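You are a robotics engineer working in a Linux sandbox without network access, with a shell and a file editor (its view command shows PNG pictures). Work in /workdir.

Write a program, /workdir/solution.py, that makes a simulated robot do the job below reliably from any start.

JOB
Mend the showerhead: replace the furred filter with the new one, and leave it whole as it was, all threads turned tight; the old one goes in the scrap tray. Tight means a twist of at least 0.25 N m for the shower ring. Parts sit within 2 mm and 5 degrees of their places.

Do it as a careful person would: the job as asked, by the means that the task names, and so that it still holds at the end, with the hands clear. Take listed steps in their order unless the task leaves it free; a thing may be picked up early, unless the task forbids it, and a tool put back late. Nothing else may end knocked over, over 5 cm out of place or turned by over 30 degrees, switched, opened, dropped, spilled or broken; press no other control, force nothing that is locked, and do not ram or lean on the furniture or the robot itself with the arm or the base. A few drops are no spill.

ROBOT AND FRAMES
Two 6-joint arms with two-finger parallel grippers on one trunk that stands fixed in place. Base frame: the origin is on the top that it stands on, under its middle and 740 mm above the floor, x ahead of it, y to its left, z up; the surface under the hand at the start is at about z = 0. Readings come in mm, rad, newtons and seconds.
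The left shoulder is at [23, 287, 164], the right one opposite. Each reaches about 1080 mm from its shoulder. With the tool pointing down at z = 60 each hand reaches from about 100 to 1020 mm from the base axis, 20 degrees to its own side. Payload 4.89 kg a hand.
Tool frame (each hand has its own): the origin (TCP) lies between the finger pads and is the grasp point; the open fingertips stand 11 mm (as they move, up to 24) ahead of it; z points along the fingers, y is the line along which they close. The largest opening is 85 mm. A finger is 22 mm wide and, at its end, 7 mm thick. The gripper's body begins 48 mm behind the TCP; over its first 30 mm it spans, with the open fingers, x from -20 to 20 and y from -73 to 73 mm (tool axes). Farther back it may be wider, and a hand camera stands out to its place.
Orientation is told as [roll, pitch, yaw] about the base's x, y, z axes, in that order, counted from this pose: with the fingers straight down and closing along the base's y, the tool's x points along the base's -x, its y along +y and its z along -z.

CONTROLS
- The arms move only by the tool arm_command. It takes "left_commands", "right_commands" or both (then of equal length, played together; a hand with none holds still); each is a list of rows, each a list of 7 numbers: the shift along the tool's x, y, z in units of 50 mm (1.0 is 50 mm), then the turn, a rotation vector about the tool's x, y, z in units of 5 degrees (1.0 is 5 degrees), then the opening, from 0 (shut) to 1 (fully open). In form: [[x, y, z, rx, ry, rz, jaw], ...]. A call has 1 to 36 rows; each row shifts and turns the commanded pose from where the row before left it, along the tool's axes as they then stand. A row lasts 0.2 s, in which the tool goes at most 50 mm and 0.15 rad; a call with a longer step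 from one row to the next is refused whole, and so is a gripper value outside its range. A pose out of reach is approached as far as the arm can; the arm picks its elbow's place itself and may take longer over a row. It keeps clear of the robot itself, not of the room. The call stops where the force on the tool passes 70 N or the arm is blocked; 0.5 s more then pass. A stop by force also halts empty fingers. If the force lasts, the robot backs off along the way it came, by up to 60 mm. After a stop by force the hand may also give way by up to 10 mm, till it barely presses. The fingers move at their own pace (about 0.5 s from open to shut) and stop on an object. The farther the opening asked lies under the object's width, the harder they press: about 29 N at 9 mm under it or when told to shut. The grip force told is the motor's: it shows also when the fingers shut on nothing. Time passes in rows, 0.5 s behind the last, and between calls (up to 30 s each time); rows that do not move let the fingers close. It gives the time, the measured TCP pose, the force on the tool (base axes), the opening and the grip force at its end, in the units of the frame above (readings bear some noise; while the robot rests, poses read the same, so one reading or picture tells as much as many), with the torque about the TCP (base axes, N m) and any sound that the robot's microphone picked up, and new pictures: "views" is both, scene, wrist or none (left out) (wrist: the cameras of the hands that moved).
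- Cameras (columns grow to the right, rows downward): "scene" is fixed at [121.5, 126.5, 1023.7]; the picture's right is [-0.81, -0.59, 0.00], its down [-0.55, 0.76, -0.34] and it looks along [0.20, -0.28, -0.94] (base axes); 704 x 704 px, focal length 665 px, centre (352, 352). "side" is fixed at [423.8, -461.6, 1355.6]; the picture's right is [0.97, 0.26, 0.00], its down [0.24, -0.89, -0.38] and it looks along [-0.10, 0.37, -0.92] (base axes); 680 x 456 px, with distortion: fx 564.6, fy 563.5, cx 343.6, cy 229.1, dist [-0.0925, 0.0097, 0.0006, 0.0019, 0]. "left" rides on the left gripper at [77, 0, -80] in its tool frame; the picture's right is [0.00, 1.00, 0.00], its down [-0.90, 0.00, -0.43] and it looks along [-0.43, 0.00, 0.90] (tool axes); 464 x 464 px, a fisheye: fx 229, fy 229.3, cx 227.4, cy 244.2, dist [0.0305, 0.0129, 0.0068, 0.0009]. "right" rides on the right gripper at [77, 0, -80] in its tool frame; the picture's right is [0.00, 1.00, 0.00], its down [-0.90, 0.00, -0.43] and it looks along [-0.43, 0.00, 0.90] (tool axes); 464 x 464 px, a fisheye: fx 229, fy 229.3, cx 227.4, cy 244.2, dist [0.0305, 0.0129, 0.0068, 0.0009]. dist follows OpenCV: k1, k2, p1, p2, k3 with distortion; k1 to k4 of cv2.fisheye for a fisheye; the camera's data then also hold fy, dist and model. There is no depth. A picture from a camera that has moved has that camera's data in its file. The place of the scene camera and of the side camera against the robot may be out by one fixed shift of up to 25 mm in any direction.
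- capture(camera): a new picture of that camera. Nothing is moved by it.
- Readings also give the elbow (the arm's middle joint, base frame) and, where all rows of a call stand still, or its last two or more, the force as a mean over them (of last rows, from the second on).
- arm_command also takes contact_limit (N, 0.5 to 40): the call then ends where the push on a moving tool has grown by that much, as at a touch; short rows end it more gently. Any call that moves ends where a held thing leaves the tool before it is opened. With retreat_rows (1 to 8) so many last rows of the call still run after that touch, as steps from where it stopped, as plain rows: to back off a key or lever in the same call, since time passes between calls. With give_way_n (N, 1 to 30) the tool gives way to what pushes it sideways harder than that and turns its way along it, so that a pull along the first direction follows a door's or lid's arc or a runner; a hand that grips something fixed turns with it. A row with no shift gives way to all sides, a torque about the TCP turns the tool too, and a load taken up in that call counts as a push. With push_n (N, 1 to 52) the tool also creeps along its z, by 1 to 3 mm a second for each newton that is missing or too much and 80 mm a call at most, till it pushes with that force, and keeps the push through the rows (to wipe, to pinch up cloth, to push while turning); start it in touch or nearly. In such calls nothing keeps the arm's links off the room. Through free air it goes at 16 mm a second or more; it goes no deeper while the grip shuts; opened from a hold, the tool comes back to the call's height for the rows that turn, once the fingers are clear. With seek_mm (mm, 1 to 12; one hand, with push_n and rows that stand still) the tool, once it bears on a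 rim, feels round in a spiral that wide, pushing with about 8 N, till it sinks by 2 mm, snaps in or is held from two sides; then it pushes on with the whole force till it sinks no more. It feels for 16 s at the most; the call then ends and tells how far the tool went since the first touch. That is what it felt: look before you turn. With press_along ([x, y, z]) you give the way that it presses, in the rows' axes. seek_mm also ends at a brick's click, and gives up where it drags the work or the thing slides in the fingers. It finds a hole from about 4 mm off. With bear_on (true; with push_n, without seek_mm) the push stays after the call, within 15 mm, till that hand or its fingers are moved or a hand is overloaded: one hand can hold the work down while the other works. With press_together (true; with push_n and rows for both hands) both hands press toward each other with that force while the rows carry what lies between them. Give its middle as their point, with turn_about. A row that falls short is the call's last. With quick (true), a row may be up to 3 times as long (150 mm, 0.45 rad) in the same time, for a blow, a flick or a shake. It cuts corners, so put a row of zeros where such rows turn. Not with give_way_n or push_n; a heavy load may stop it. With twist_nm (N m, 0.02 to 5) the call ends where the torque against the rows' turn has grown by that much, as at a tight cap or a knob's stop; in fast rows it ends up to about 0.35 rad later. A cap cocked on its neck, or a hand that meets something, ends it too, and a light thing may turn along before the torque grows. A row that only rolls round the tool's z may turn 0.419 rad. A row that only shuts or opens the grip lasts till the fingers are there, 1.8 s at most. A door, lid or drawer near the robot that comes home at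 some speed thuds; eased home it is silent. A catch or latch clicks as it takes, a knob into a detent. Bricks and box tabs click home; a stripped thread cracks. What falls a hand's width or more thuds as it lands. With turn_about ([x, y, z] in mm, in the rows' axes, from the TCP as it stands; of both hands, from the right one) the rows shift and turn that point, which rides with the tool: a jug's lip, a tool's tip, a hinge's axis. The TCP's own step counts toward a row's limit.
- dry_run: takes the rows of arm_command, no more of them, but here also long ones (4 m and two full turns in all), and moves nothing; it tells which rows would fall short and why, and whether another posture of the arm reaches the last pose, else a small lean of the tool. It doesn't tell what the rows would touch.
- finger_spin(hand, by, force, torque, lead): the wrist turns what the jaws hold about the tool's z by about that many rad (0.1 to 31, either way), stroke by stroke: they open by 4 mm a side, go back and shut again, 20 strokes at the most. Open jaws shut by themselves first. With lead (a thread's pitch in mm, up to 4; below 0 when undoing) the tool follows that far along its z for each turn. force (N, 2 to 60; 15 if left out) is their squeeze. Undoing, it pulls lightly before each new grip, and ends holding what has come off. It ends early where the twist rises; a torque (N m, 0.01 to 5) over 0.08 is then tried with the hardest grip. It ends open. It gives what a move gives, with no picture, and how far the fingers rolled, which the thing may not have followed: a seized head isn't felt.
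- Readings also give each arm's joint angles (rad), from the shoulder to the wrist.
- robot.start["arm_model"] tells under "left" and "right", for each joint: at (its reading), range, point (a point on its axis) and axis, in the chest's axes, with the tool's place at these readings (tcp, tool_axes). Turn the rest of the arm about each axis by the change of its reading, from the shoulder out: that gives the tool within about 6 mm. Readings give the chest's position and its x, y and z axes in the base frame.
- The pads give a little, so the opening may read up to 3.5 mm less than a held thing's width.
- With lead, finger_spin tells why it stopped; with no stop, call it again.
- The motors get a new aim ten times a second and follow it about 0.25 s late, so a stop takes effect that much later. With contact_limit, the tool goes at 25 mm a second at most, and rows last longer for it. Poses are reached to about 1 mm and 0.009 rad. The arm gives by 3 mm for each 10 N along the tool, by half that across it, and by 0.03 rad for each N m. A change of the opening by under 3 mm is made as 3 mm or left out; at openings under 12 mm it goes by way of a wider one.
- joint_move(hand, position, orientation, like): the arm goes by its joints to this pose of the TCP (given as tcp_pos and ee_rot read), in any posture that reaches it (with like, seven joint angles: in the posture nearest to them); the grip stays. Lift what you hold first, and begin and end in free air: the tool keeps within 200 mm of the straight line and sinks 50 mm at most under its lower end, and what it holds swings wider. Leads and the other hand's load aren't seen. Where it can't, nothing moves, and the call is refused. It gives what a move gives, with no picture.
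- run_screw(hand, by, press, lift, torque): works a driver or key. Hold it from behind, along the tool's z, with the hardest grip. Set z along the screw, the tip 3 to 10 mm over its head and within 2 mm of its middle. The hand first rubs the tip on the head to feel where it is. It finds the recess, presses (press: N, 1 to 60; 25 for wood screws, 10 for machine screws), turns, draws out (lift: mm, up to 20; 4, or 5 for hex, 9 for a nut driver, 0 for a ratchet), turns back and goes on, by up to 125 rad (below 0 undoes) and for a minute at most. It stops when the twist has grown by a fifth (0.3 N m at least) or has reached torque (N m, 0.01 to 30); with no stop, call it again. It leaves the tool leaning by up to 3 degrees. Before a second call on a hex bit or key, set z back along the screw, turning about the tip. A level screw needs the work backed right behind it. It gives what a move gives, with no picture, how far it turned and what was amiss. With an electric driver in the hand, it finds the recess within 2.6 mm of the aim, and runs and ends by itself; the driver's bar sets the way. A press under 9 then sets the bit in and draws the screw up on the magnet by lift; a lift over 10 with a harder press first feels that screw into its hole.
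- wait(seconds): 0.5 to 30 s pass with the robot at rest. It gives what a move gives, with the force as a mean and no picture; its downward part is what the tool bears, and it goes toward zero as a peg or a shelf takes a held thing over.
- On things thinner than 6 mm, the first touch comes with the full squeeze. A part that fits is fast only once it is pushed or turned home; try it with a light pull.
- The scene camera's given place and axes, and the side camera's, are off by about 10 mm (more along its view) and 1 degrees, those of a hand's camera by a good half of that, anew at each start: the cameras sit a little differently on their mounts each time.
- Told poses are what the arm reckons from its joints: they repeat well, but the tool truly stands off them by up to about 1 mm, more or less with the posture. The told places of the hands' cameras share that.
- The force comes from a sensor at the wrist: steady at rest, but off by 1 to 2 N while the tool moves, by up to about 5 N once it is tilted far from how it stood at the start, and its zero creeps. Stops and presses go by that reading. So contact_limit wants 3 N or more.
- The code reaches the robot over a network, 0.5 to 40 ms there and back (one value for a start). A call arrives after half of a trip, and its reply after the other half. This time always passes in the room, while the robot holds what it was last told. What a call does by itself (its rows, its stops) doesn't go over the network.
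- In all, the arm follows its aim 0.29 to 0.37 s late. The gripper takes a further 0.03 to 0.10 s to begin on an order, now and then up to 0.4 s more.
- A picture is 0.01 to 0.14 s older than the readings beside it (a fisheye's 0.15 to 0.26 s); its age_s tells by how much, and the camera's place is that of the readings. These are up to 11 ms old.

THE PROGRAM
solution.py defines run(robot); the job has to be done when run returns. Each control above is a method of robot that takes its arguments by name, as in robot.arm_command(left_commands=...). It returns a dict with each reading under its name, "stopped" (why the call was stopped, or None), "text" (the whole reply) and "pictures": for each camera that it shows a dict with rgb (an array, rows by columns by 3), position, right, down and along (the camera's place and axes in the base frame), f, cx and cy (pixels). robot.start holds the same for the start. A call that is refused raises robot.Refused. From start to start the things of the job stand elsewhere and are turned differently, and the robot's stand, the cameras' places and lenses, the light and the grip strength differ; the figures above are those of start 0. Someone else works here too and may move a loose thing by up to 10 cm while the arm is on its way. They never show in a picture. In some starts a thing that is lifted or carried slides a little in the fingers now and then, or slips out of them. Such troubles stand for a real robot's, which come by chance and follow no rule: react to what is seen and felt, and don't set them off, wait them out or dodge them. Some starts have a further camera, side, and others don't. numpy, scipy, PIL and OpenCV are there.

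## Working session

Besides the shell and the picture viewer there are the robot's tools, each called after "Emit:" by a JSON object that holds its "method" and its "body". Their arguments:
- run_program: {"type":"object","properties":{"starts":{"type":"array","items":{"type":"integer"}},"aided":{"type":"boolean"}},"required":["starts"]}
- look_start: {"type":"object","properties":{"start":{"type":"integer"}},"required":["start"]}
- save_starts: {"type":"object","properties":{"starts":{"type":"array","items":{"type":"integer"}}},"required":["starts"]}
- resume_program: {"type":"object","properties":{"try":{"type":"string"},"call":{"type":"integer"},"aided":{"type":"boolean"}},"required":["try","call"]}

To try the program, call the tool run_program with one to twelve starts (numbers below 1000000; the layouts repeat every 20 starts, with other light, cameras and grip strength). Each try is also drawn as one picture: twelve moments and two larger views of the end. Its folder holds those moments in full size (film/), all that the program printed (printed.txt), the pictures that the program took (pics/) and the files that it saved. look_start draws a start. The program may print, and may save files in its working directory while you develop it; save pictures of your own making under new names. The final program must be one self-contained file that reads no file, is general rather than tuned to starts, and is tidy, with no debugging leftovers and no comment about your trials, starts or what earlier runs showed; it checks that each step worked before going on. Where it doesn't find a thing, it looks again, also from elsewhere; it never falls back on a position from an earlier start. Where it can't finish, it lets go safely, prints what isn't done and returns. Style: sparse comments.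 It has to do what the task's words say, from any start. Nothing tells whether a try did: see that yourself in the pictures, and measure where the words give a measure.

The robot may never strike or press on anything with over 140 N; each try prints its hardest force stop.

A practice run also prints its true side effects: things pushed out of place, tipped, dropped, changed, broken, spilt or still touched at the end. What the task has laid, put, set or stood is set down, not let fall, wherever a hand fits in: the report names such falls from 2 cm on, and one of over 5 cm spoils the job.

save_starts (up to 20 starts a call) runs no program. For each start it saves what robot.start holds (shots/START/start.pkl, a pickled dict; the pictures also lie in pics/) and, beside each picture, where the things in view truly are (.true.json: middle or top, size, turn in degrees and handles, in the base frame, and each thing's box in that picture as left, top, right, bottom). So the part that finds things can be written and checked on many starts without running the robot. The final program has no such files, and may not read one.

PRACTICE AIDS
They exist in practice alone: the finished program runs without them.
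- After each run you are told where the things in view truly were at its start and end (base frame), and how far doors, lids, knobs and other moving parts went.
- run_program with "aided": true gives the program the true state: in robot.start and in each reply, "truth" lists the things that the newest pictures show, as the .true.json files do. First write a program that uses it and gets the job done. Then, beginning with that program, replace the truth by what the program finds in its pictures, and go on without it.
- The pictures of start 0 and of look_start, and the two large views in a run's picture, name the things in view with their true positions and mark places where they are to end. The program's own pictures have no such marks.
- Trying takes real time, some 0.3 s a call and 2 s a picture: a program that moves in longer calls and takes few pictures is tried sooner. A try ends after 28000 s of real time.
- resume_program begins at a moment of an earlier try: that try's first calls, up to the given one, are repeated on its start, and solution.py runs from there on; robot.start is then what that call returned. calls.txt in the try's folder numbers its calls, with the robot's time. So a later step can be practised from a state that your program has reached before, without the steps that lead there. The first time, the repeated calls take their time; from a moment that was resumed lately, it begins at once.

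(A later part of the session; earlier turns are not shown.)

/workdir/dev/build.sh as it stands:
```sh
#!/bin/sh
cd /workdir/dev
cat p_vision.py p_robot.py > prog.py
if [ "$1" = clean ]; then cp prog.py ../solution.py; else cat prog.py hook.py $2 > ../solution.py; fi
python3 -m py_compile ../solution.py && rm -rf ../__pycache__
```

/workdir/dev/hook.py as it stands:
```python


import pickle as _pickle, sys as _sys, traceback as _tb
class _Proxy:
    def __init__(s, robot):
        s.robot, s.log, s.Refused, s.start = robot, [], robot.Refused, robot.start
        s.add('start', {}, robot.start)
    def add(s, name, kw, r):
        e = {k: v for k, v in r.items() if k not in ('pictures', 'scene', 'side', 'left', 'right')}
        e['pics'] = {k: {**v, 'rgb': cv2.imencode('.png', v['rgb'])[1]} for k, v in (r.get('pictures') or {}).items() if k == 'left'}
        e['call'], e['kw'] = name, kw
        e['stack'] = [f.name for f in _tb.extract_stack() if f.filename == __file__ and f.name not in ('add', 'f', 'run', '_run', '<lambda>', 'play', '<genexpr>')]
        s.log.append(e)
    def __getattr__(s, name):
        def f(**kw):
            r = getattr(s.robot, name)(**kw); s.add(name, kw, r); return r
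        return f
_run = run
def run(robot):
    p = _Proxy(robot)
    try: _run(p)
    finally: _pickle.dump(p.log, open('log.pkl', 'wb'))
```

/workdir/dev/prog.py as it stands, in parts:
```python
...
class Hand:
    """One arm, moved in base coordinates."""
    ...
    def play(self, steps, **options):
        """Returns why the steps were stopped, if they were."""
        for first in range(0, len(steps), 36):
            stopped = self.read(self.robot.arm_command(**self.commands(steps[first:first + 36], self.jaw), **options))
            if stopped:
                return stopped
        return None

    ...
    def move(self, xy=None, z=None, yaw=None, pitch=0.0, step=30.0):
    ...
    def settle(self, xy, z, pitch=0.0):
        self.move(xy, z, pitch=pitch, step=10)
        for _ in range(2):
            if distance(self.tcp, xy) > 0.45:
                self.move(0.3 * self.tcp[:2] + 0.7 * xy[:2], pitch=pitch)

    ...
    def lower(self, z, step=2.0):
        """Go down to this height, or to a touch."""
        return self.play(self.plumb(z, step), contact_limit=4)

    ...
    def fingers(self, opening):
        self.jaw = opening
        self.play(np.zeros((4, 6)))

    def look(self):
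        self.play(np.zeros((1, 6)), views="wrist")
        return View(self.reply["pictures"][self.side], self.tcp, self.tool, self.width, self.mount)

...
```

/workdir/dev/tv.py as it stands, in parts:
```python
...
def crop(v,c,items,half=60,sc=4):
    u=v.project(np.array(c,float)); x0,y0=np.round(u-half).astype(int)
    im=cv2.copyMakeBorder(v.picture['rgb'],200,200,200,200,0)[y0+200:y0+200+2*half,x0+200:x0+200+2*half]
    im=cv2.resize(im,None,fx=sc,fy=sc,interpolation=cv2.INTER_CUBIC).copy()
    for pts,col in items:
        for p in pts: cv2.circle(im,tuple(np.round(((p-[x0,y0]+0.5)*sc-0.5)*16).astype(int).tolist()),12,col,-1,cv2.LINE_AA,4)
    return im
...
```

Emit:
{"method": "resume_program", "body": {"try": "031_start205", "call": 188, "aided": true}}

```text
start 205: the program ran to its end; ended at 445 s after 28 calls; force stops 0; side effects: sh bezel is still touched; picture: runs/033_start205/film.png
truly, at the start (base frame, mm): filter middle [205.0, -185.0, 21.0], turned -36.0 degrees; spray plate middle [300.0, -80.0, 55.0], turned -90.0 degrees; shower ring middle [300.0, -80.0, 50.0], turned -90.0 degrees; scrap top [380.0, 190.0, 16.0], turned -90.0 degrees; showerhead leaflet middle [636.0, -8.0, 133.0], turned -92.0 degrees; scrap tray middle [380.0, 190.0, 23.0], turned -90.0 degrees; showerhead middle [300.0, -4.0, 32.0], turned -90.0 degrees; blue work board middle [350.0, -50.0, 16.0], turned -90.0 degrees
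truly, at the end (base frame, mm): filter middle [301.0, -80.0, 43.0], turned -36.0 degrees; spray plate middle [301.0, -80.0, 55.0], turned -90.0 degrees; shower ring middle [301.0, -81.0, 54.0], turned 14.0 degrees; furred filter middle [383.0, 189.0, 25.0], turned -90.0 degrees; scrap top [380.0, 190.0, 16.0], turned -90.0 degrees; showerhead middle [301.0, -4.0, 32.0], turned -90.0 degrees; blue work board middle [350.0, -50.0, 16.0], turned -90.0 degrees; scrap tray middle [380.0, 190.0, 23.0], turned -90.0 degrees; showerhead leaflet middle [636.0, -8.0, 133.0], turned -92.0 degrees
start [300.7 -79.1  93.5] 57.2 [0.4 0.3 0. ] [([301.0, -79.0, 79.0], 0), ([300.0, -79.0, 55.0], 0)]
lowered [300.7 -78.6  74.1] 56.8 [0.2 0.  0.3] [([300.0, -79.0, 59.0], 1), ([300.0, -79.0, 55.0], 0)]
rock [300.6 -78.9  70.5] 56.4 [ 0.  -0.2  2.2] [([300.0, -80.0, 56.0], 3), ([301.0, -79.0, 55.0], 0)]
rock [300.2 -78.9  69.1] 56.4 [-1.2  0.9  5.7] [([300.0, -80.0, 54.0], 0), ([300.0, -79.0, 55.0], 0)]
rock [300.3 -78.9  69.2] 56.4 [-1.   0.7  5.9] [([300.0, -80.0, 54.0], 0), ([300.0, -79.0, 55.0], 0)]
rock [300.2 -78.9  69.1] 56.4 [-0.5  0.6  3.5] [([300.0, -80.0, 54.0], 0), ([300.0, -79.0, 55.0], 0)]
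shift [0.8 0. ] [301.  -79.5  69.3] 56.4 [-0.5  0.6  0.7] [([300.0, -80.0, 54.0], 0), ([301.0, -80.0, 55.0], 0)]
shift [0.4 0.7] [301.  -78.   69.4] 56.4 [0.  0.  0.6] [([300.0, -79.0, 55.0], 0), ([301.0, -78.0, 55.0], 0)]
shift [-0.4  0.7] [300.  -78.8  69.4] 56.4 [0.4 0.4 0.9] [([300.0, -79.0, 54.0], 0), ([300.0, -79.0, 55.0], 0)]
shift [-0.8  0. ] [300.1 -79.2  69.5] 56.4 [ 0.  -0.3  0.7] [([300.0, -80.0, 54.0], 0), ([300.0, -79.0, 55.0], 0)]
shift [-0.4 -0.7] [300.5 -80.   69.3] 56.4 [-0.3 -0.4  0.4] [([300.0, -81.0, 54.0], 0), ([300.0, -80.0, 55.0], 0)]
shift [ 0.4 -0.7] [301.3 -80.2  69.1] 56.4 [-0.1 -0.2  0.6] [([301.0, -81.0, 54.0], 0), ([301.0, -80.0, 55.0], 0)]
```

```bash
cd /workdir/dev; ./build.sh clean; cmp ../solution.py v7.py && echo same
```

```text
same
```

Emit:
{"method": "run_program", "body": {"starts": [210,213,214,215,216,217,218,219,224,232,234,238]}}

```text
start 210: the program ran to its end; ended at 368 s after 165 calls; force stops 0; side effects: none; picture: runs/034_start210/film.png
truly, at the start (base frame, mm): filter middle [273.0, -189.0, 21.0], turned 142.0 degrees; spray plate middle [300.0, -80.0, 55.0], turned -90.0 degrees; shower ring middle [300.0, -80.0, 50.0], turned -90.0 degrees; scrap top [380.0, 190.0, 16.0], turned -90.0 degrees; showerhead leaflet middle [634.0, -77.0, 133.0], turned -91.0 degrees; scrap tray middle [380.0, 190.0, 23.0], turned -90.0 degrees; letter flap of flat 7 middle [262.0, -646.0, 300.0], turned to -0.0 degrees (shut 0.0, open 80.0); letter box door of flat 7 middle [262.0, -646.0, 267.0], turned to 0.0 degrees (shut 0.0, open 88.0); letter box door of flat 5 middle [262.0, -646.0, 392.0], turned to 0.0 degrees (shut 0.0, open 88.0); showerhead middle [300.0, -4.0, 32.0], turned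 -90.0 degrees; letter flap of flat 5 middle [262.0, -646.0, 425.0], turned to -0.0 degrees (shut 0.0, open 80.0); blue work board middle [350.0, -50.0, 16.0], turned -90.0 degrees
truly, at the end (base frame, mm): filter middle [299.0, -80.0, 43.0], turned 142.0 degrees; spray plate middle [299.0, -80.0, 55.0], turned -90.0 degrees; shower ring middle [299.0, -80.0, 50.0], turned 0.0 degrees; furred filter middle [381.0, 190.0, 25.0], turned -90.0 degrees; scrap top [380.0, 190.0, 16.0], turned -90.0 degrees; showerhead middle [300.0, -3.0, 32.0], turned -90.0 degrees; blue work board middle [350.0, -50.0, 16.0], turned -90.0 degrees; scrap tray middle [380.0, 190.0, 23.0], turned -90.0 degrees; showerhead leaflet middle [634.0, -77.0, 133.0], turned -91.0 degrees
truly, parts that move: letter flap of flat 7 turns from 0 (shut) to 80 (open) degrees: -0 at the start, -0 to -0 on the way, -0 at the end; letter box door of flat 7 turns from 0 (shut) to 88 (open) degrees: 0 at the start, 0 to 0 on the way, 0 at the end; letter box door of flat 5 turns from 0 (shut) to 88 (open) degrees: 0 at the start, 0 to 0 on the way, 0 at the end; letter flap of flat 5 turns from 0 (shut) to 80 (open) degrees: -0 at the start, -0 to -0 on the way, -0 at the end
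The showerhead is mended.

start 213: the program ran to its end; ended at 384 s after 167 calls; force stops 0; side effects: none; picture: runs/034_start213/film.png
truly, at the start (base frame, mm): filter middle [225.0, -128.0, 21.0], turned -13.0 degrees; spray plate middle [300.0, -80.0, 55.0], turned -90.0 degrees; shower ring middle [300.0, -80.0, 50.0], turned -90.0 degrees; scrap top [380.0, 190.0, 16.0], turned -90.0 degrees; showerhead leaflet middle [642.0, -64.0, 133.0], turned -92.0 degrees; scrap tray middle [380.0, 190.0, 23.0], turned -90.0 degrees; blue work board middle [350.0, -50.0, 16.0], turned -90.0 degrees; letter box door of flat 5 middle [262.0, -646.0, 392.0], turned to 0.0 degrees (shut 0.0, open 88.0); letter flap of flat 7 middle [262.0, -646.0, 300.0], turned to -0.0 degrees (shut 0.0, open 80.0); letter box door of flat 7 middle [262.0, -646.0, 267.0], turned to 0.0 degrees (shut 0.0, open 88.0); letter flap of flat 5 middle [262.0, -646.0, 425.0], turned to -0.0 degrees (shut 0.0, open 80.0); showerhead middle [300.0, -4.0, 32.0], turned -90.0 degrees
truly, at the end (base frame, mm): filter middle [301.0, -80.0, 43.0], turned -12.0 degrees; spray plate middle [300.0, -80.0, 55.0], turned -90.0 degrees; shower ring middle [300.0, -80.0, 50.0], turned 15.0 degrees; furred filter middle [382.0, 189.0, 25.0], turned -90.0 degrees; scrap top [380.0, 190.0, 16.0], turned -90.0 degrees; showerhead middle [300.0, -3.0, 32.0], turned -90.0 degrees; blue work board middle [350.0, -50.0, 16.0], turned -90.0 degrees; scrap tray middle [380.0, 190.0, 23.0], turned -90.0 degrees; showerhead leaflet middle [642.0, -64.0, 133.0], turned -92.0 degrees
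truly, parts that move: letter box door of flat 5 turns from 0 (shut) to 88 (open) degrees: 0 at the start, 0 to 0 on the way, 0 at the end; letter flap of flat 7 turns from 0 (shut) to 80 (open) degrees: -0 at the start, -0 to -0 on the way, -0 at the end; letter box door of flat 7 turns from 0 (shut) to 88 (open) degrees: 0 at the start, 0 to 0 on the way, 0 at the end; letter flap of flat 5 turns from 0 (shut) to 80 (open) degrees: -0 at the start, -0 to -0 on the way, -0 at the end
The showerhead is mended.

start 214: the program ran to its end; ended at 418 s after 180 calls; force stops 0; side effects: none; picture: runs/034_start214/film.png
truly, at the start (base frame, mm): filter middle [196.0, -265.0, 21.0], turned -51.0 degrees; spray plate middle [300.0, -80.0, 55.0], turned -90.0 degrees; shower ring middle [300.0, -80.0, 50.0], turned -90.0 degrees; scrap top [380.0, 190.0, 16.0], turned -90.0 degrees; showerhead leaflet middle [631.0, -36.0, 133.0], turned -91.0 degrees; scrap tray middle [380.0, 190.0, 23.0], turned -90.0 degrees; blue work board middle [350.0, -50.0, 16.0], turned -90.0 degrees; showerhead middle [300.0, -4.0, 32.0], turned -90.0 degrees; letter flap of flat 7 middle [262.0, -646.0, 300.0], turned to -0.0 degrees (shut 0.0, open 80.0); letter box door of flat 7 middle [262.0, -646.0, 267.0], turned to 0.0 degrees (shut 0.0, open 88.0); letter box door of flat 5 middle [262.0, -646.0, 392.0], turned to 0.0 degrees (shut 0.0, open 88.0)
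truly, at the end (base frame, mm): spray plate middle [301.0, -80.0, 55.0], turned -99.0 degrees; shower ring middle [300.0, -80.0, 50.0], turned 0.0 degrees; furred filter middle [381.0, 190.0, 25.0], turned -100.0 degrees; scrap top [380.0, 190.0, 16.0], turned -90.0 degrees; showerhead middle [300.0, -4.0, 32.0], turned -90.0 degrees; blue work board middle [350.0, -50.0, 16.0], turned -90.0 degrees; scrap tray middle [380.0, 190.0, 23.0], turned -90.0 degrees; showerhead leaflet middle [631.0, -36.0, 133.0], turned -91.0 degrees
truly, parts that move: letter flap of flat 7 turns from 0 (shut) to 80 (open) degrees: -0 at the start, -0 to -0 on the way, -0 at the end; letter box door of flat 7 turns from 0 (shut) to 88 (open) degrees: 0 at the start, 0 to 0 on the way, 0 at the end; letter box door of flat 5 turns from 0 (shut) to 88 (open) degrees: 0 at the start, 0 to 0 on the way, 0 at the end
The showerhead is mended.

start 215: the program ran to its end; ended at 434 s after 177 calls; force stops 0; side effects: none; picture: runs/034_start215/film.png
truly, at the start (base frame, mm): filter middle [253.0, -167.0, 21.0], turned -99.0 degrees; spray plate middle [300.0, -80.0, 55.0], turned -90.0 degrees; shower ring middle [300.0, -80.0, 50.0], turned -90.0 degrees; scrap top [380.0, 190.0, 16.0], turned -90.0 degrees; showerhead leaflet middle [625.0, -85.0, 133.0], turned -90.0 degrees; scrap tray middle [380.0, 190.0, 23.0], turned -90.0 degrees; showerhead middle [300.0, -4.0, 32.0], turned -90.0 degrees; blue work board middle [350.0, -50.0, 16.0], turned -90.0 degrees
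truly, at the end (base frame, mm): filter middle [299.0, -80.0, 43.0], turned -97.0 degrees; spray plate middle [300.0, -80.0, 55.0], turned -90.0 degrees; shower ring middle [300.0, -80.0, 50.0], turned -4.0 degrees; furred filter middle [382.0, 190.0, 25.0], turned -90.0 degrees; scrap top [380.0, 190.0, 16.0], turned -90.0 degrees; showerhead middle [299.0, -3.0, 32.0], turned -90.0 degrees; blue work board middle [350.0, -50.0, 16.0], turned -90.0 degrees; showerhead leaflet middle [625.0, -85.0, 133.0], turned -90.0 degrees; scrap tray middle [380.0, 190.0, 23.0], turned -90.0 degrees
Trying again: the new filter wasn't caught.
The showerhead is mended.

start 216: the program ran to its end; ended at 371 s after 163 calls; force stops 0; side effects: none; picture: runs/034_start216/film.png
truly, at the start (base frame, mm): filter middle [269.0, -172.0, 21.0], turned -17.0 degrees; spray plate middle [300.0, -80.0, 55.0], turned -90.0 degrees; shower ring middle [300.0, -80.0, 50.0], turned -90.0 degrees; scrap top [380.0, 190.0, 16.0], turned -90.0 degrees; showerhead leaflet middle [628.0, -129.0, 133.0], turned -91.0 degrees; scrap tray middle [380.0, 190.0, 23.0], turned -90.0 degrees; blue work board middle [350.0, -50.0, 16.0], turned -90.0 degrees; showerhead middle [300.0, -4.0, 32.0], turned -90.0 degrees
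truly, at the end (base frame, mm): spray plate middle [300.0, -79.0, 55.0], turned -91.0 degrees; shower ring middle [300.0, -80.0, 50.0], turned 15.0 degrees; furred filter middle [382.0, 190.0, 25.0], turned -90.0 degrees; scrap top [380.0, 190.0, 16.0], turned -90.0 degrees; showerhead middle [300.0, -3.0, 32.0], turned -90.0 degrees; blue work board middle [350.0, -50.0, 16.0], turned -90.0 degrees; showerhead leaflet middle [628.0, -129.0, 133.0], turned -91.0 degrees; scrap tray middle [380.0, 190.0, 23.0], turned -90.0 degrees
The showerhead is mended.

start 217: the program ran to its end; ended at 515 s after 215 calls; force stops 0; side effects: none; picture: runs/034_start217/film.png
truly, at the start (base frame, mm): filter middle [199.0, -159.0, 21.0], turned -143.0 degrees; spray plate middle [300.0, -80.0, 55.0], turned -90.0 degrees; shower ring middle [300.0, -80.0, 50.0], turned -90.0 degrees; scrap top [380.0, 190.0, 16.0], turned -90.0 degrees; showerhead leaflet middle [633.0, -30.0, 133.0], turned -88.0 degrees; scrap tray middle [380.0, 190.0, 23.0], turned -90.0 degrees; letter box door of flat 5 middle [262.0, -646.0, 392.0], turned to 0.0 degrees (shut 0.0, open 88.0); letter flap of flat 7 middle [262.0, -646.0, 300.0], turned to -0.0 degrees (shut 0.0, open 80.0); letter box door of flat 7 middle [262.0, -646.0, 267.0], turned to 0.0 degrees (shut 0.0, open 88.0); showerhead middle [300.0, -4.0, 32.0], turned -90.0 degrees; blue work board middle [350.0, -50.0, 16.0], turned -90.0 degrees
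truly, at the end (base frame, mm): filter middle [301.0, -79.0, 43.0], turned -142.0 degrees; spray plate middle [300.0, -79.0, 55.0], turned -89.0 degrees; shower ring middle [301.0, -79.0, 50.0], turned -46.0 degrees; furred filter middle [381.0, 190.0, 25.0], turned -90.0 degrees; scrap top [380.0, 190.0, 16.0], turned -90.0 degrees; showerhead middle [300.0, -3.0, 32.0], turned -89.0 degrees; blue work board middle [350.0, -50.0, 16.0], turned -90.0 degrees; scrap tray middle [380.0, 190.0, 23.0], turned -90.0 degrees; showerhead leaflet middle [633.0, -30.0, 133.0], turned -88.0 degrees
truly, parts that move: letter box door of flat 5 turns from 0 (shut) to 88 (open) degrees: 0 at the start, 0 to 0 on the way, 0 at the end; letter flap of flat 7 turns from 0 (shut) to 80 (open) degrees: -0 at the start, -0 to -0 on the way, -0 at the end; letter box door of flat 7 turns from 0 (shut) to 88 (open) degrees: 0 at the start, 0 to 0 on the way, 0 at the end
Trying again: the shower ring doesn't sit right.
Trying again: the shower ring slid in the fingers.
The showerhead is mended.

start 218: the program ran to its end; ended at 409 s after 174 calls; force stops 0; side effects: none; picture: runs/034_start218/film.png
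truly, at the start (base frame, mm): filter middle [197.0, -38.0, 21.0], turned -47.0 degrees; spray plate middle [300.0, -30.0, 55.0], turned -90.0 degrees; shower ring middle [300.0, -30.0, 50.0], turned -90.0 degrees; scrap top [380.0, 240.0, 16.0], turned -90.0 degrees; showerhead leaflet middle [637.0, -22.0, 133.0], turned -89.0 degrees; scrap tray middle [380.0, 240.0, 23.0], turned -90.0 degrees; blue work board middle [350.0, 0.0, 16.0], turned -90.0 degrees; showerhead middle [300.0, 46.0, 32.0], turned -90.0 degrees
truly, at the end (base frame, mm): filter middle [300.0, -30.0, 43.0], turned -46.0 degrees; spray plate middle [300.0, -30.0, 55.0], turned -90.0 degrees; shower ring middle [300.0, -30.0, 50.0], turned 25.0 degrees; furred filter middle [381.0, 240.0, 25.0], turned -90.0 degrees; scrap top [380.0, 240.0, 16.0], turned -90.0 degrees; showerhead middle [300.0, 46.0, 32.0], turned -90.0 degrees; blue work board middle [350.0, 0.0, 16.0], turned -90.0 degrees; scrap tray middle [380.0, 240.0, 23.0], turned -90.0 degrees; showerhead leaflet middle [637.0, -22.0, 133.0], turned -89.0 degrees
The showerhead is mended.

start 219: the program ran to its end; ended at 398 s after 165 calls; force stops 0; side effects: none; picture: runs/034_start219/film.png
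truly, at the start (base frame, mm): filter middle [207.0, -173.0, 21.0], turned -138.0 degrees; spray plate middle [300.0, -80.0, 55.0], turned -90.0 degrees; shower ring middle [300.0, -80.0, 50.0], turned -90.0 degrees; scrap top [380.0, 190.0, 16.0], turned -90.0 degrees; showerhead leaflet middle [644.0, -73.0, 133.0], turned -89.0 degrees; scrap tray middle [380.0, 190.0, 23.0], turned -90.0 degrees
truly, at the end (base frame, mm): filter middle [299.0, -79.0, 43.0], turned -139.0 degrees; spray plate middle [300.0, -79.0, 55.0], turned -89.0 degrees; shower ring middle [299.0, -79.0, 50.0], turned -1.0 degrees; furred filter middle [381.0, 190.0, 25.0], turned -90.0 degrees; scrap top [380.0, 190.0, 16.0], turned -90.0 degrees; showerhead middle [299.0, -3.0, 32.0], turned -90.0 degrees; blue work board middle [350.0, -50.0, 16.0], turned -90.0 degrees; scrap tray middle [380.0, 190.0, 23.0], turned -90.0 degrees; showerhead leaflet middle [644.0, -73.0, 133.0], turned -89.0 degrees
The showerhead is mended.

start 224: the program ran to its end; ended at 430 s after 178 calls; force stops 0; side effects: none; picture: runs/034_start224/film.png
truly, at the start (base frame, mm): filter middle [157.0, 24.0, 21.0], turned 12.0 degrees; spray plate middle [250.0, 20.0, 55.0], turned -90.0 degrees; shower ring middle [250.0, 20.0, 50.0], turned -90.0 degrees; scrap top [330.0, 290.0, 16.0], turned -90.0 degrees; showerhead leaflet middle [591.0, 55.0, 133.0], turned -92.0 degrees; scrap tray middle [330.0, 290.0, 23.0], turned -90.0 degrees; blue work board middle [300.0, 50.0, 16.0], turned -90.0 degrees; showerhead middle [250.0, 96.0, 32.0], turned -90.0 degrees
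truly, at the end (base frame, mm): filter middle [249.0, 21.0, 43.0], turned 12.0 degrees; spray plate middle [250.0, 20.0, 55.0], turned -90.0 degrees; shower ring middle [250.0, 21.0, 50.0], turned -5.0 degrees; furred filter middle [331.0, 291.0, 25.0], turned -90.0 degrees; scrap top [330.0, 290.0, 16.0], turned -90.0 degrees; showerhead middle [250.0, 97.0, 32.0], turned -90.0 degrees; blue work board middle [300.0, 50.0, 16.0], turned -90.0 degrees; scrap tray middle [330.0, 290.0, 23.0], turned -90.0 degrees; showerhead leaflet middle [591.0, 55.0, 133.0], turned -92.0 degrees
The showerhead is mended.

start 232: the program ran to its end; ended at 444 s after 204 calls; force stops 0; side effects: none; picture: runs/034_start232/film.png
truly, at the start (base frame, mm): filter middle [85.0, -137.0, 19.0], turned -96.0 degrees; spray plate middle [200.0, -30.0, 55.0], turned -90.0 degrees; shower ring middle [200.0, -30.0, 50.0], turned -90.0 degrees; scrap top [280.0, 240.0, 16.0], turned -90.0 degrees; showerhead leaflet middle [541.0, -12.0, 133.0], turned -91.0 degrees; scrap tray middle [280.0, 240.0, 23.0], turned -90.0 degrees; blue work board middle [250.0, 0.0, 16.0], turned -90.0 degrees; showerhead middle [200.0, 46.0, 32.0], turned -90.0 degrees
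truly, at the end (base frame, mm): spray plate middle [200.0, -30.0, 55.0], turned -90.0 degrees; shower ring middle [199.0, -30.0, 50.0], turned -14.0 degrees; furred filter middle [282.0, 240.0, 25.0], turned -90.0 degrees; scrap top [280.0, 240.0, 16.0], turned -90.0 degrees; showerhead middle [200.0, 46.0, 32.0], turned -91.0 degrees; blue work board middle [250.0, 0.0, 16.0], turned -90.0 degrees; scrap tray middle [280.0, 240.0, 23.0], turned -90.0 degrees; showerhead leaflet middle [541.0, -12.0, 133.0], turned -91.0 degrees
The showerhead is mended.

start 234: the program ran to its end; ended at 430 s after 178 calls; force stops 0; side effects: none; picture: runs/034_start234/film.png
truly, at the start (base frame, mm): filter middle [196.0, -265.0, 21.0], turned -51.0 degrees; spray plate middle [300.0, -80.0, 55.0], turned -90.0 degrees; shower ring middle [300.0, -80.0, 50.0], turned -90.0 degrees; scrap top [380.0, 190.0, 16.0], turned -90.0 degrees; showerhead leaflet middle [631.0, -36.0, 133.0], turned -91.0 degrees; scrap tray middle [380.0, 190.0, 23.0], turned -90.0 degrees; letter flap of flat 7 middle [262.0, -646.0, 300.0], turned to -0.0 degrees (shut 0.0, open 80.0); letter box door of flat 7 middle [262.0, -646.0, 267.0], turned to 0.0 degrees (shut 0.0, open 88.0); letter box door of flat 5 middle [262.0, -646.0, 392.0], turned to 0.0 degrees (shut 0.0, open 88.0); letter flap of flat 5 middle [262.0, -646.0, 425.0], turned to -0.0 degrees (shut 0.0, open 80.0); blue work board middle [350.0, -50.0, 16.0], turned -90.0 degrees; showerhead middle [300.0, -4.0, 32.0], turned -90.0 degrees
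truly, at the end (base frame, mm): filter middle [299.0, -79.0, 43.0], turned -51.0 degrees; spray plate middle [299.0, -80.0, 55.0], turned -90.0 degrees; shower ring middle [300.0, -80.0, 50.0], turned 14.0 degrees; furred filter middle [382.0, 190.0, 25.0], turned -90.0 degrees; scrap top [380.0, 190.0, 16.0], turned -90.0 degrees; showerhead middle [299.0, -3.0, 32.0], turned -90.0 degrees; blue work board middle [350.0, -50.0, 16.0], turned -90.0 degrees; scrap tray middle [380.0, 190.0, 23.0], turned -90.0 degrees; showerhead leaflet middle [631.0, -36.0, 133.0], turned -91.0 degrees
truly, parts that move: letter flap of flat 7 turns from 0 (shut) to 80 (open) degrees: -0 at the start, -0 to -0 on the way, -0 at the end; letter box door of flat 7 turns from 0 (shut) to 88 (open) degrees: 0 at the start, 0 to 0 on the way, 0 at the end; letter box door of flat 5 turns from 0 (shut) to 88 (open) degrees: 0 at the start, 0 to 0 on the way, 0 at the end; letter flap of flat 5 turns from 0 (shut) to 80 (open) degrees: -0 at the start, -0 to -0 on the way, -0 at the end
The showerhead is mended.

start 238: the program ran to its end; ended at 435 s after 181 calls; force stops 0; side effects: none; picture: runs/034_start238/film.png
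truly, at the start (base frame, mm): filter middle [197.0, -38.0, 21.0], turned -47.0 degrees; spray plate middle [300.0, -30.0, 55.0], turned -90.0 degrees; shower ring middle [300.0, -30.0, 50.0], turned -90.0 degrees; scrap top [380.0, 240.0, 16.0], turned -90.0 degrees; showerhead leaflet middle [637.0, -22.0, 133.0], turned -89.0 degrees; scrap tray middle [380.0, 240.0, 23.0], turned -90.0 degrees; blue work board middle [350.0, 0.0, 16.0], turned -90.0 degrees
truly, at the end (base frame, mm): filter middle [300.0, -30.0, 43.0], turned -47.0 degrees; spray plate middle [300.0, -29.0, 55.0], turned -90.0 degrees; shower ring middle [300.0, -30.0, 50.0], turned 16.0 degrees; furred filter middle [381.0, 240.0, 25.0], turned -83.0 degrees; scrap top [380.0, 240.0, 16.0], turned -90.0 degrees; showerhead middle [300.0, 47.0, 32.0], turned -90.0 degrees; blue work board middle [350.0, 0.0, 16.0], turned -90.0 degrees; scrap tray middle [380.0, 240.0, 23.0], turned -90.0 degrees; showerhead leaflet middle [637.0, -22.0, 133.0], turned -89.0 degrees
The showerhead is mended.
```

```bash
cd /workdir; cat dev/e8.py | tail -25; tail -3 runs/034_start217/calls.txt; tail -2 runs/034_start232/calls.txt; python3 - <<'E'
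from PIL import Image, ImageDraw
import glob
rows=[]
for s,k in ((214,7),(216,7),(232,7),(217,7)):
    rows.append([(s,f) for f in sorted(glob.glob(f'runs/034_start{s}/pics/*_left.png'))[-k:]])
W=Image.new('RGB',(7*190,4*190))
for j,r in enumerate(rows):
    for i,(s,f) in enumerate(r):
        im=Image.open(f).convert('RGB').crop((97,70,367,340)).resize((190,190)); ImageDraw.Draw(im).text((4,4),f'{s} {f[-12:-9]}',fill='yellow'); W.paste(im,(i*190,j*190))
W.save('/tmp/a.png')
E
```

```text
def run(robot):
    h = Hand(robot, 'left')
    for torque in (1.0, 1.5, 2.0, 3.0):
        r = robot.finger_spin(hand='left', by=2, force=60, torque=torque, lead=2.0); h.read(r)
        print(torque, r['stopped'], r.get('fingers rolled'), r.get('sound'), h.tcp)
213 510.8 s arm_command
214 512.9 s arm_command
215 515.3 s arm_command
203 441.4 s arm_command
204 443.7 s arm_command
```

View /tmp/a.png

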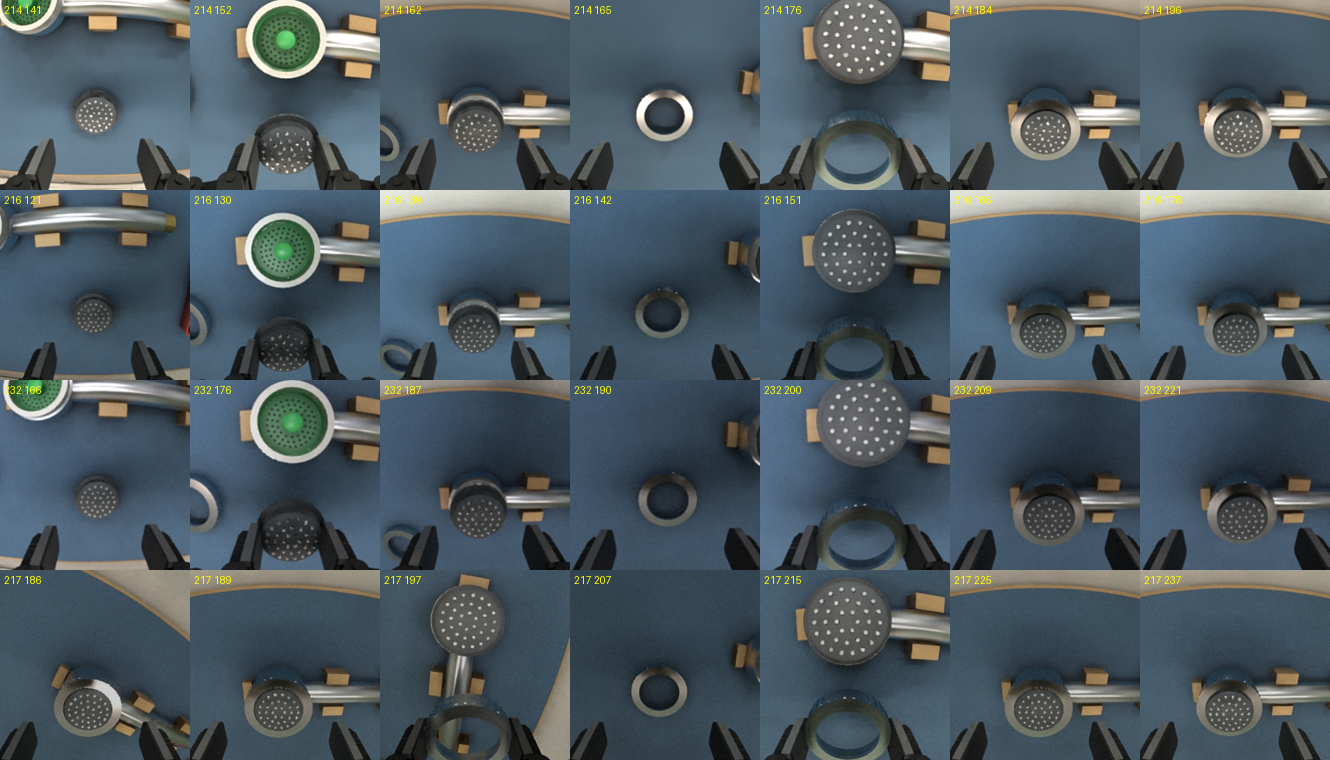

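```bash
cd /workdir/dev; cat > e11.py <<'E'


def run(robot):
    h = Hand(robot, 'left')
    def ring():
        h.look(); t = [t for t in h.reply['truth'] if t['name'] == 'shower ring'][0]; return np.array(t['centre']), t['yaw']
    c, yaw = ring(); h.jaw = 76.0
    h.move(c, 105, 0.0); h.settle(c, 85); h.lower(65, 3); h.fingers(45.0)
    print('ring yaw before', ring()[1])
    for k in range(10):
        h.play(np.array([[0, 0, 0, 0, 0, -0.008]] + [[0] * 6] * 3)); y = ring()[1]
        print(f"Mz {h.reply['left_moment'][2]:.2f} ring yaw {y}", end=' | ')
E
cat prog.py e11.py > ../solution.py
```

```text
(no output)
```

Emit:
{"method": "resume_program", "body": {"try": "034_start217", "call": 215, "aided": true}}

```text
start 217: the program ran to its end; ended at 551 s after 28 calls; force stops 0; side effects: sh bezel is still touched; picture: runs/035_start217/film.png
truly, at the start (base frame, mm): filter middle [199.0, -159.0, 21.0], turned -143.0 degrees; spray plate middle [300.0, -80.0, 55.0], turned -90.0 degrees; shower ring middle [300.0, -80.0, 50.0], turned -90.0 degrees; scrap top [380.0, 190.0, 16.0], turned -90.0 degrees; showerhead leaflet middle [633.0, -30.0, 133.0], turned -88.0 degrees; scrap tray middle [380.0, 190.0, 23.0], turned -90.0 degrees; letter box door of flat 5 middle [262.0, -646.0, 392.0], turned to 0.0 degrees (shut 0.0, open 88.0); letter flap of flat 7 middle [262.0, -646.0, 300.0], turned to -0.0 degrees (shut 0.0, open 80.0); letter box door of flat 7 middle [262.0, -646.0, 267.0], turned to 0.0 degrees (shut 0.0, open 88.0); showerhead middle [300.0, -4.0, 32.0], turned -90.0 degrees; blue work board middle [350.0, -50.0, 16.0], turned -90.0 degrees
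truly, at the end (base frame, mm): filter middle [301.0, -79.0, 43.0], turned -142.0 degrees; spray plate middle [301.0, -79.0, 55.0], turned -89.0 degrees; shower ring middle [301.0, -79.0, 50.0], turned -45.0 degrees; furred filter middle [381.0, 190.0, 25.0], turned -90.0 degrees; scrap top [380.0, 190.0, 16.0], turned -90.0 degrees; showerhead middle [300.0, -3.0, 32.0], turned -89.0 degrees; blue work board middle [350.0, -50.0, 16.0], turned -90.0 degrees; scrap tray middle [380.0, 190.0, 23.0], turned -90.0 degrees; showerhead leaflet middle [633.0, -30.0, 133.0], turned -88.0 degrees
truly, parts that move: letter box door of flat 5 turns from 0 (shut) to 88 (open) degrees: 0 at the start, 0 to 0 on the way, 0 at the end; letter flap of flat 7 turns from 0 (shut) to 80 (open) degrees: -0 at the start, -0 to -0 on the way, -0 at the end; letter box door of flat 7 turns from 0 (shut) to 88 (open) degrees: 0 at the start, 0 to 0 on the way, 0 at the end
ring yaw before -46.0
Mz -0.22 ring yaw -46.0 | Mz -0.36 ring yaw -46.0 | Mz -0.48 ring yaw -46.0 | Mz -0.49 ring yaw -46.0 | Mz -0.43 ring yaw -45.0 | Mz -0.47 ring yaw -45.0 | Mz -0.44 ring yaw -45.0 | Mz -0.43 ring yaw -45.0 | Mz -0.34 ring yaw -45.0 | Mz -0.56 ring yaw -45.0 |
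```

Emit:
{"method": "resume_program", "body": {"try": "034_start232", "call": 204, "aided": true}}

```text
start 232: the program ran to its end; ended at 475 s after 27 calls; force stops 0; side effects: sh bezel is still touched; picture: runs/036_start232/film.png
truly, at the start (base frame, mm): filter middle [85.0, -137.0, 19.0], turned -96.0 degrees; spray plate middle [200.0, -30.0, 55.0], turned -90.0 degrees; shower ring middle [200.0, -30.0, 50.0], turned -90.0 degrees; scrap top [280.0, 240.0, 16.0], turned -90.0 degrees; showerhead leaflet middle [541.0, -12.0, 133.0], turned -91.0 degrees; scrap tray middle [280.0, 240.0, 23.0], turned -90.0 degrees; blue work board middle [250.0, 0.0, 16.0], turned -90.0 degrees; showerhead middle [200.0, 46.0, 32.0], turned -90.0 degrees
truly, at the end (base frame, mm): spray plate middle [201.0, -30.0, 55.0], turned -90.0 degrees; shower ring middle [200.0, -30.0, 51.0], turned -12.0 degrees; furred filter middle [282.0, 240.0, 25.0], turned -90.0 degrees; scrap top [280.0, 240.0, 16.0], turned -90.0 degrees; showerhead middle [200.0, 47.0, 32.0], turned -90.0 degrees; blue work board middle [250.0, 0.0, 16.0], turned -90.0 degrees; scrap tray middle [280.0, 240.0, 23.0], turned -90.0 degrees; showerhead leaflet middle [541.0, -12.0, 133.0], turned -91.0 degrees
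ring yaw before -14.0
Mz 0.03 ring yaw -14.0 | Mz -0.13 ring yaw -14.0 | Mz -0.33 ring yaw -13.0 | Mz -0.22 ring yaw -13.0 | Mz -0.41 ring yaw -13.0 | Mz -0.58 ring yaw -13.0 | Mz -0.44 ring yaw -13.0 | Mz -0.65 ring yaw -12.0 | Mz -0.53 ring yaw -12.0 | Mz -0.59 ring yaw -12.0 |
```

```bash
cd /workdir/dev; ./build.sh clean; cmp ../solution.py v7.py && cmp ../solution.py ../runs/034_start238/solution.py && echo "solution.py restored, identical to the tried version"; grep -nE 'open\(|pickle|truth|import ' ../solution.py; grep -n 'print(' ../solution.py
```

```text
solution.py restored, identical to the tried version
2:from dataclasses import dataclass
3:from itertools import product
5:import cv2
6:import numpy as np
7:from scipy.optimize import least_squares
8:from scipy.spatial import cKDTree
9:from scipy.spatial.transform import Rotation
964:                print(f"Trying again: {mishap}.")
1027:        print("The showerhead is mended.")
1029:        print(f"Stopped: {trouble}. Not done: {', '.join(name for name, _ in steps)}.")
1034:        print(f"The hand may not be clear: {trouble}.")
```

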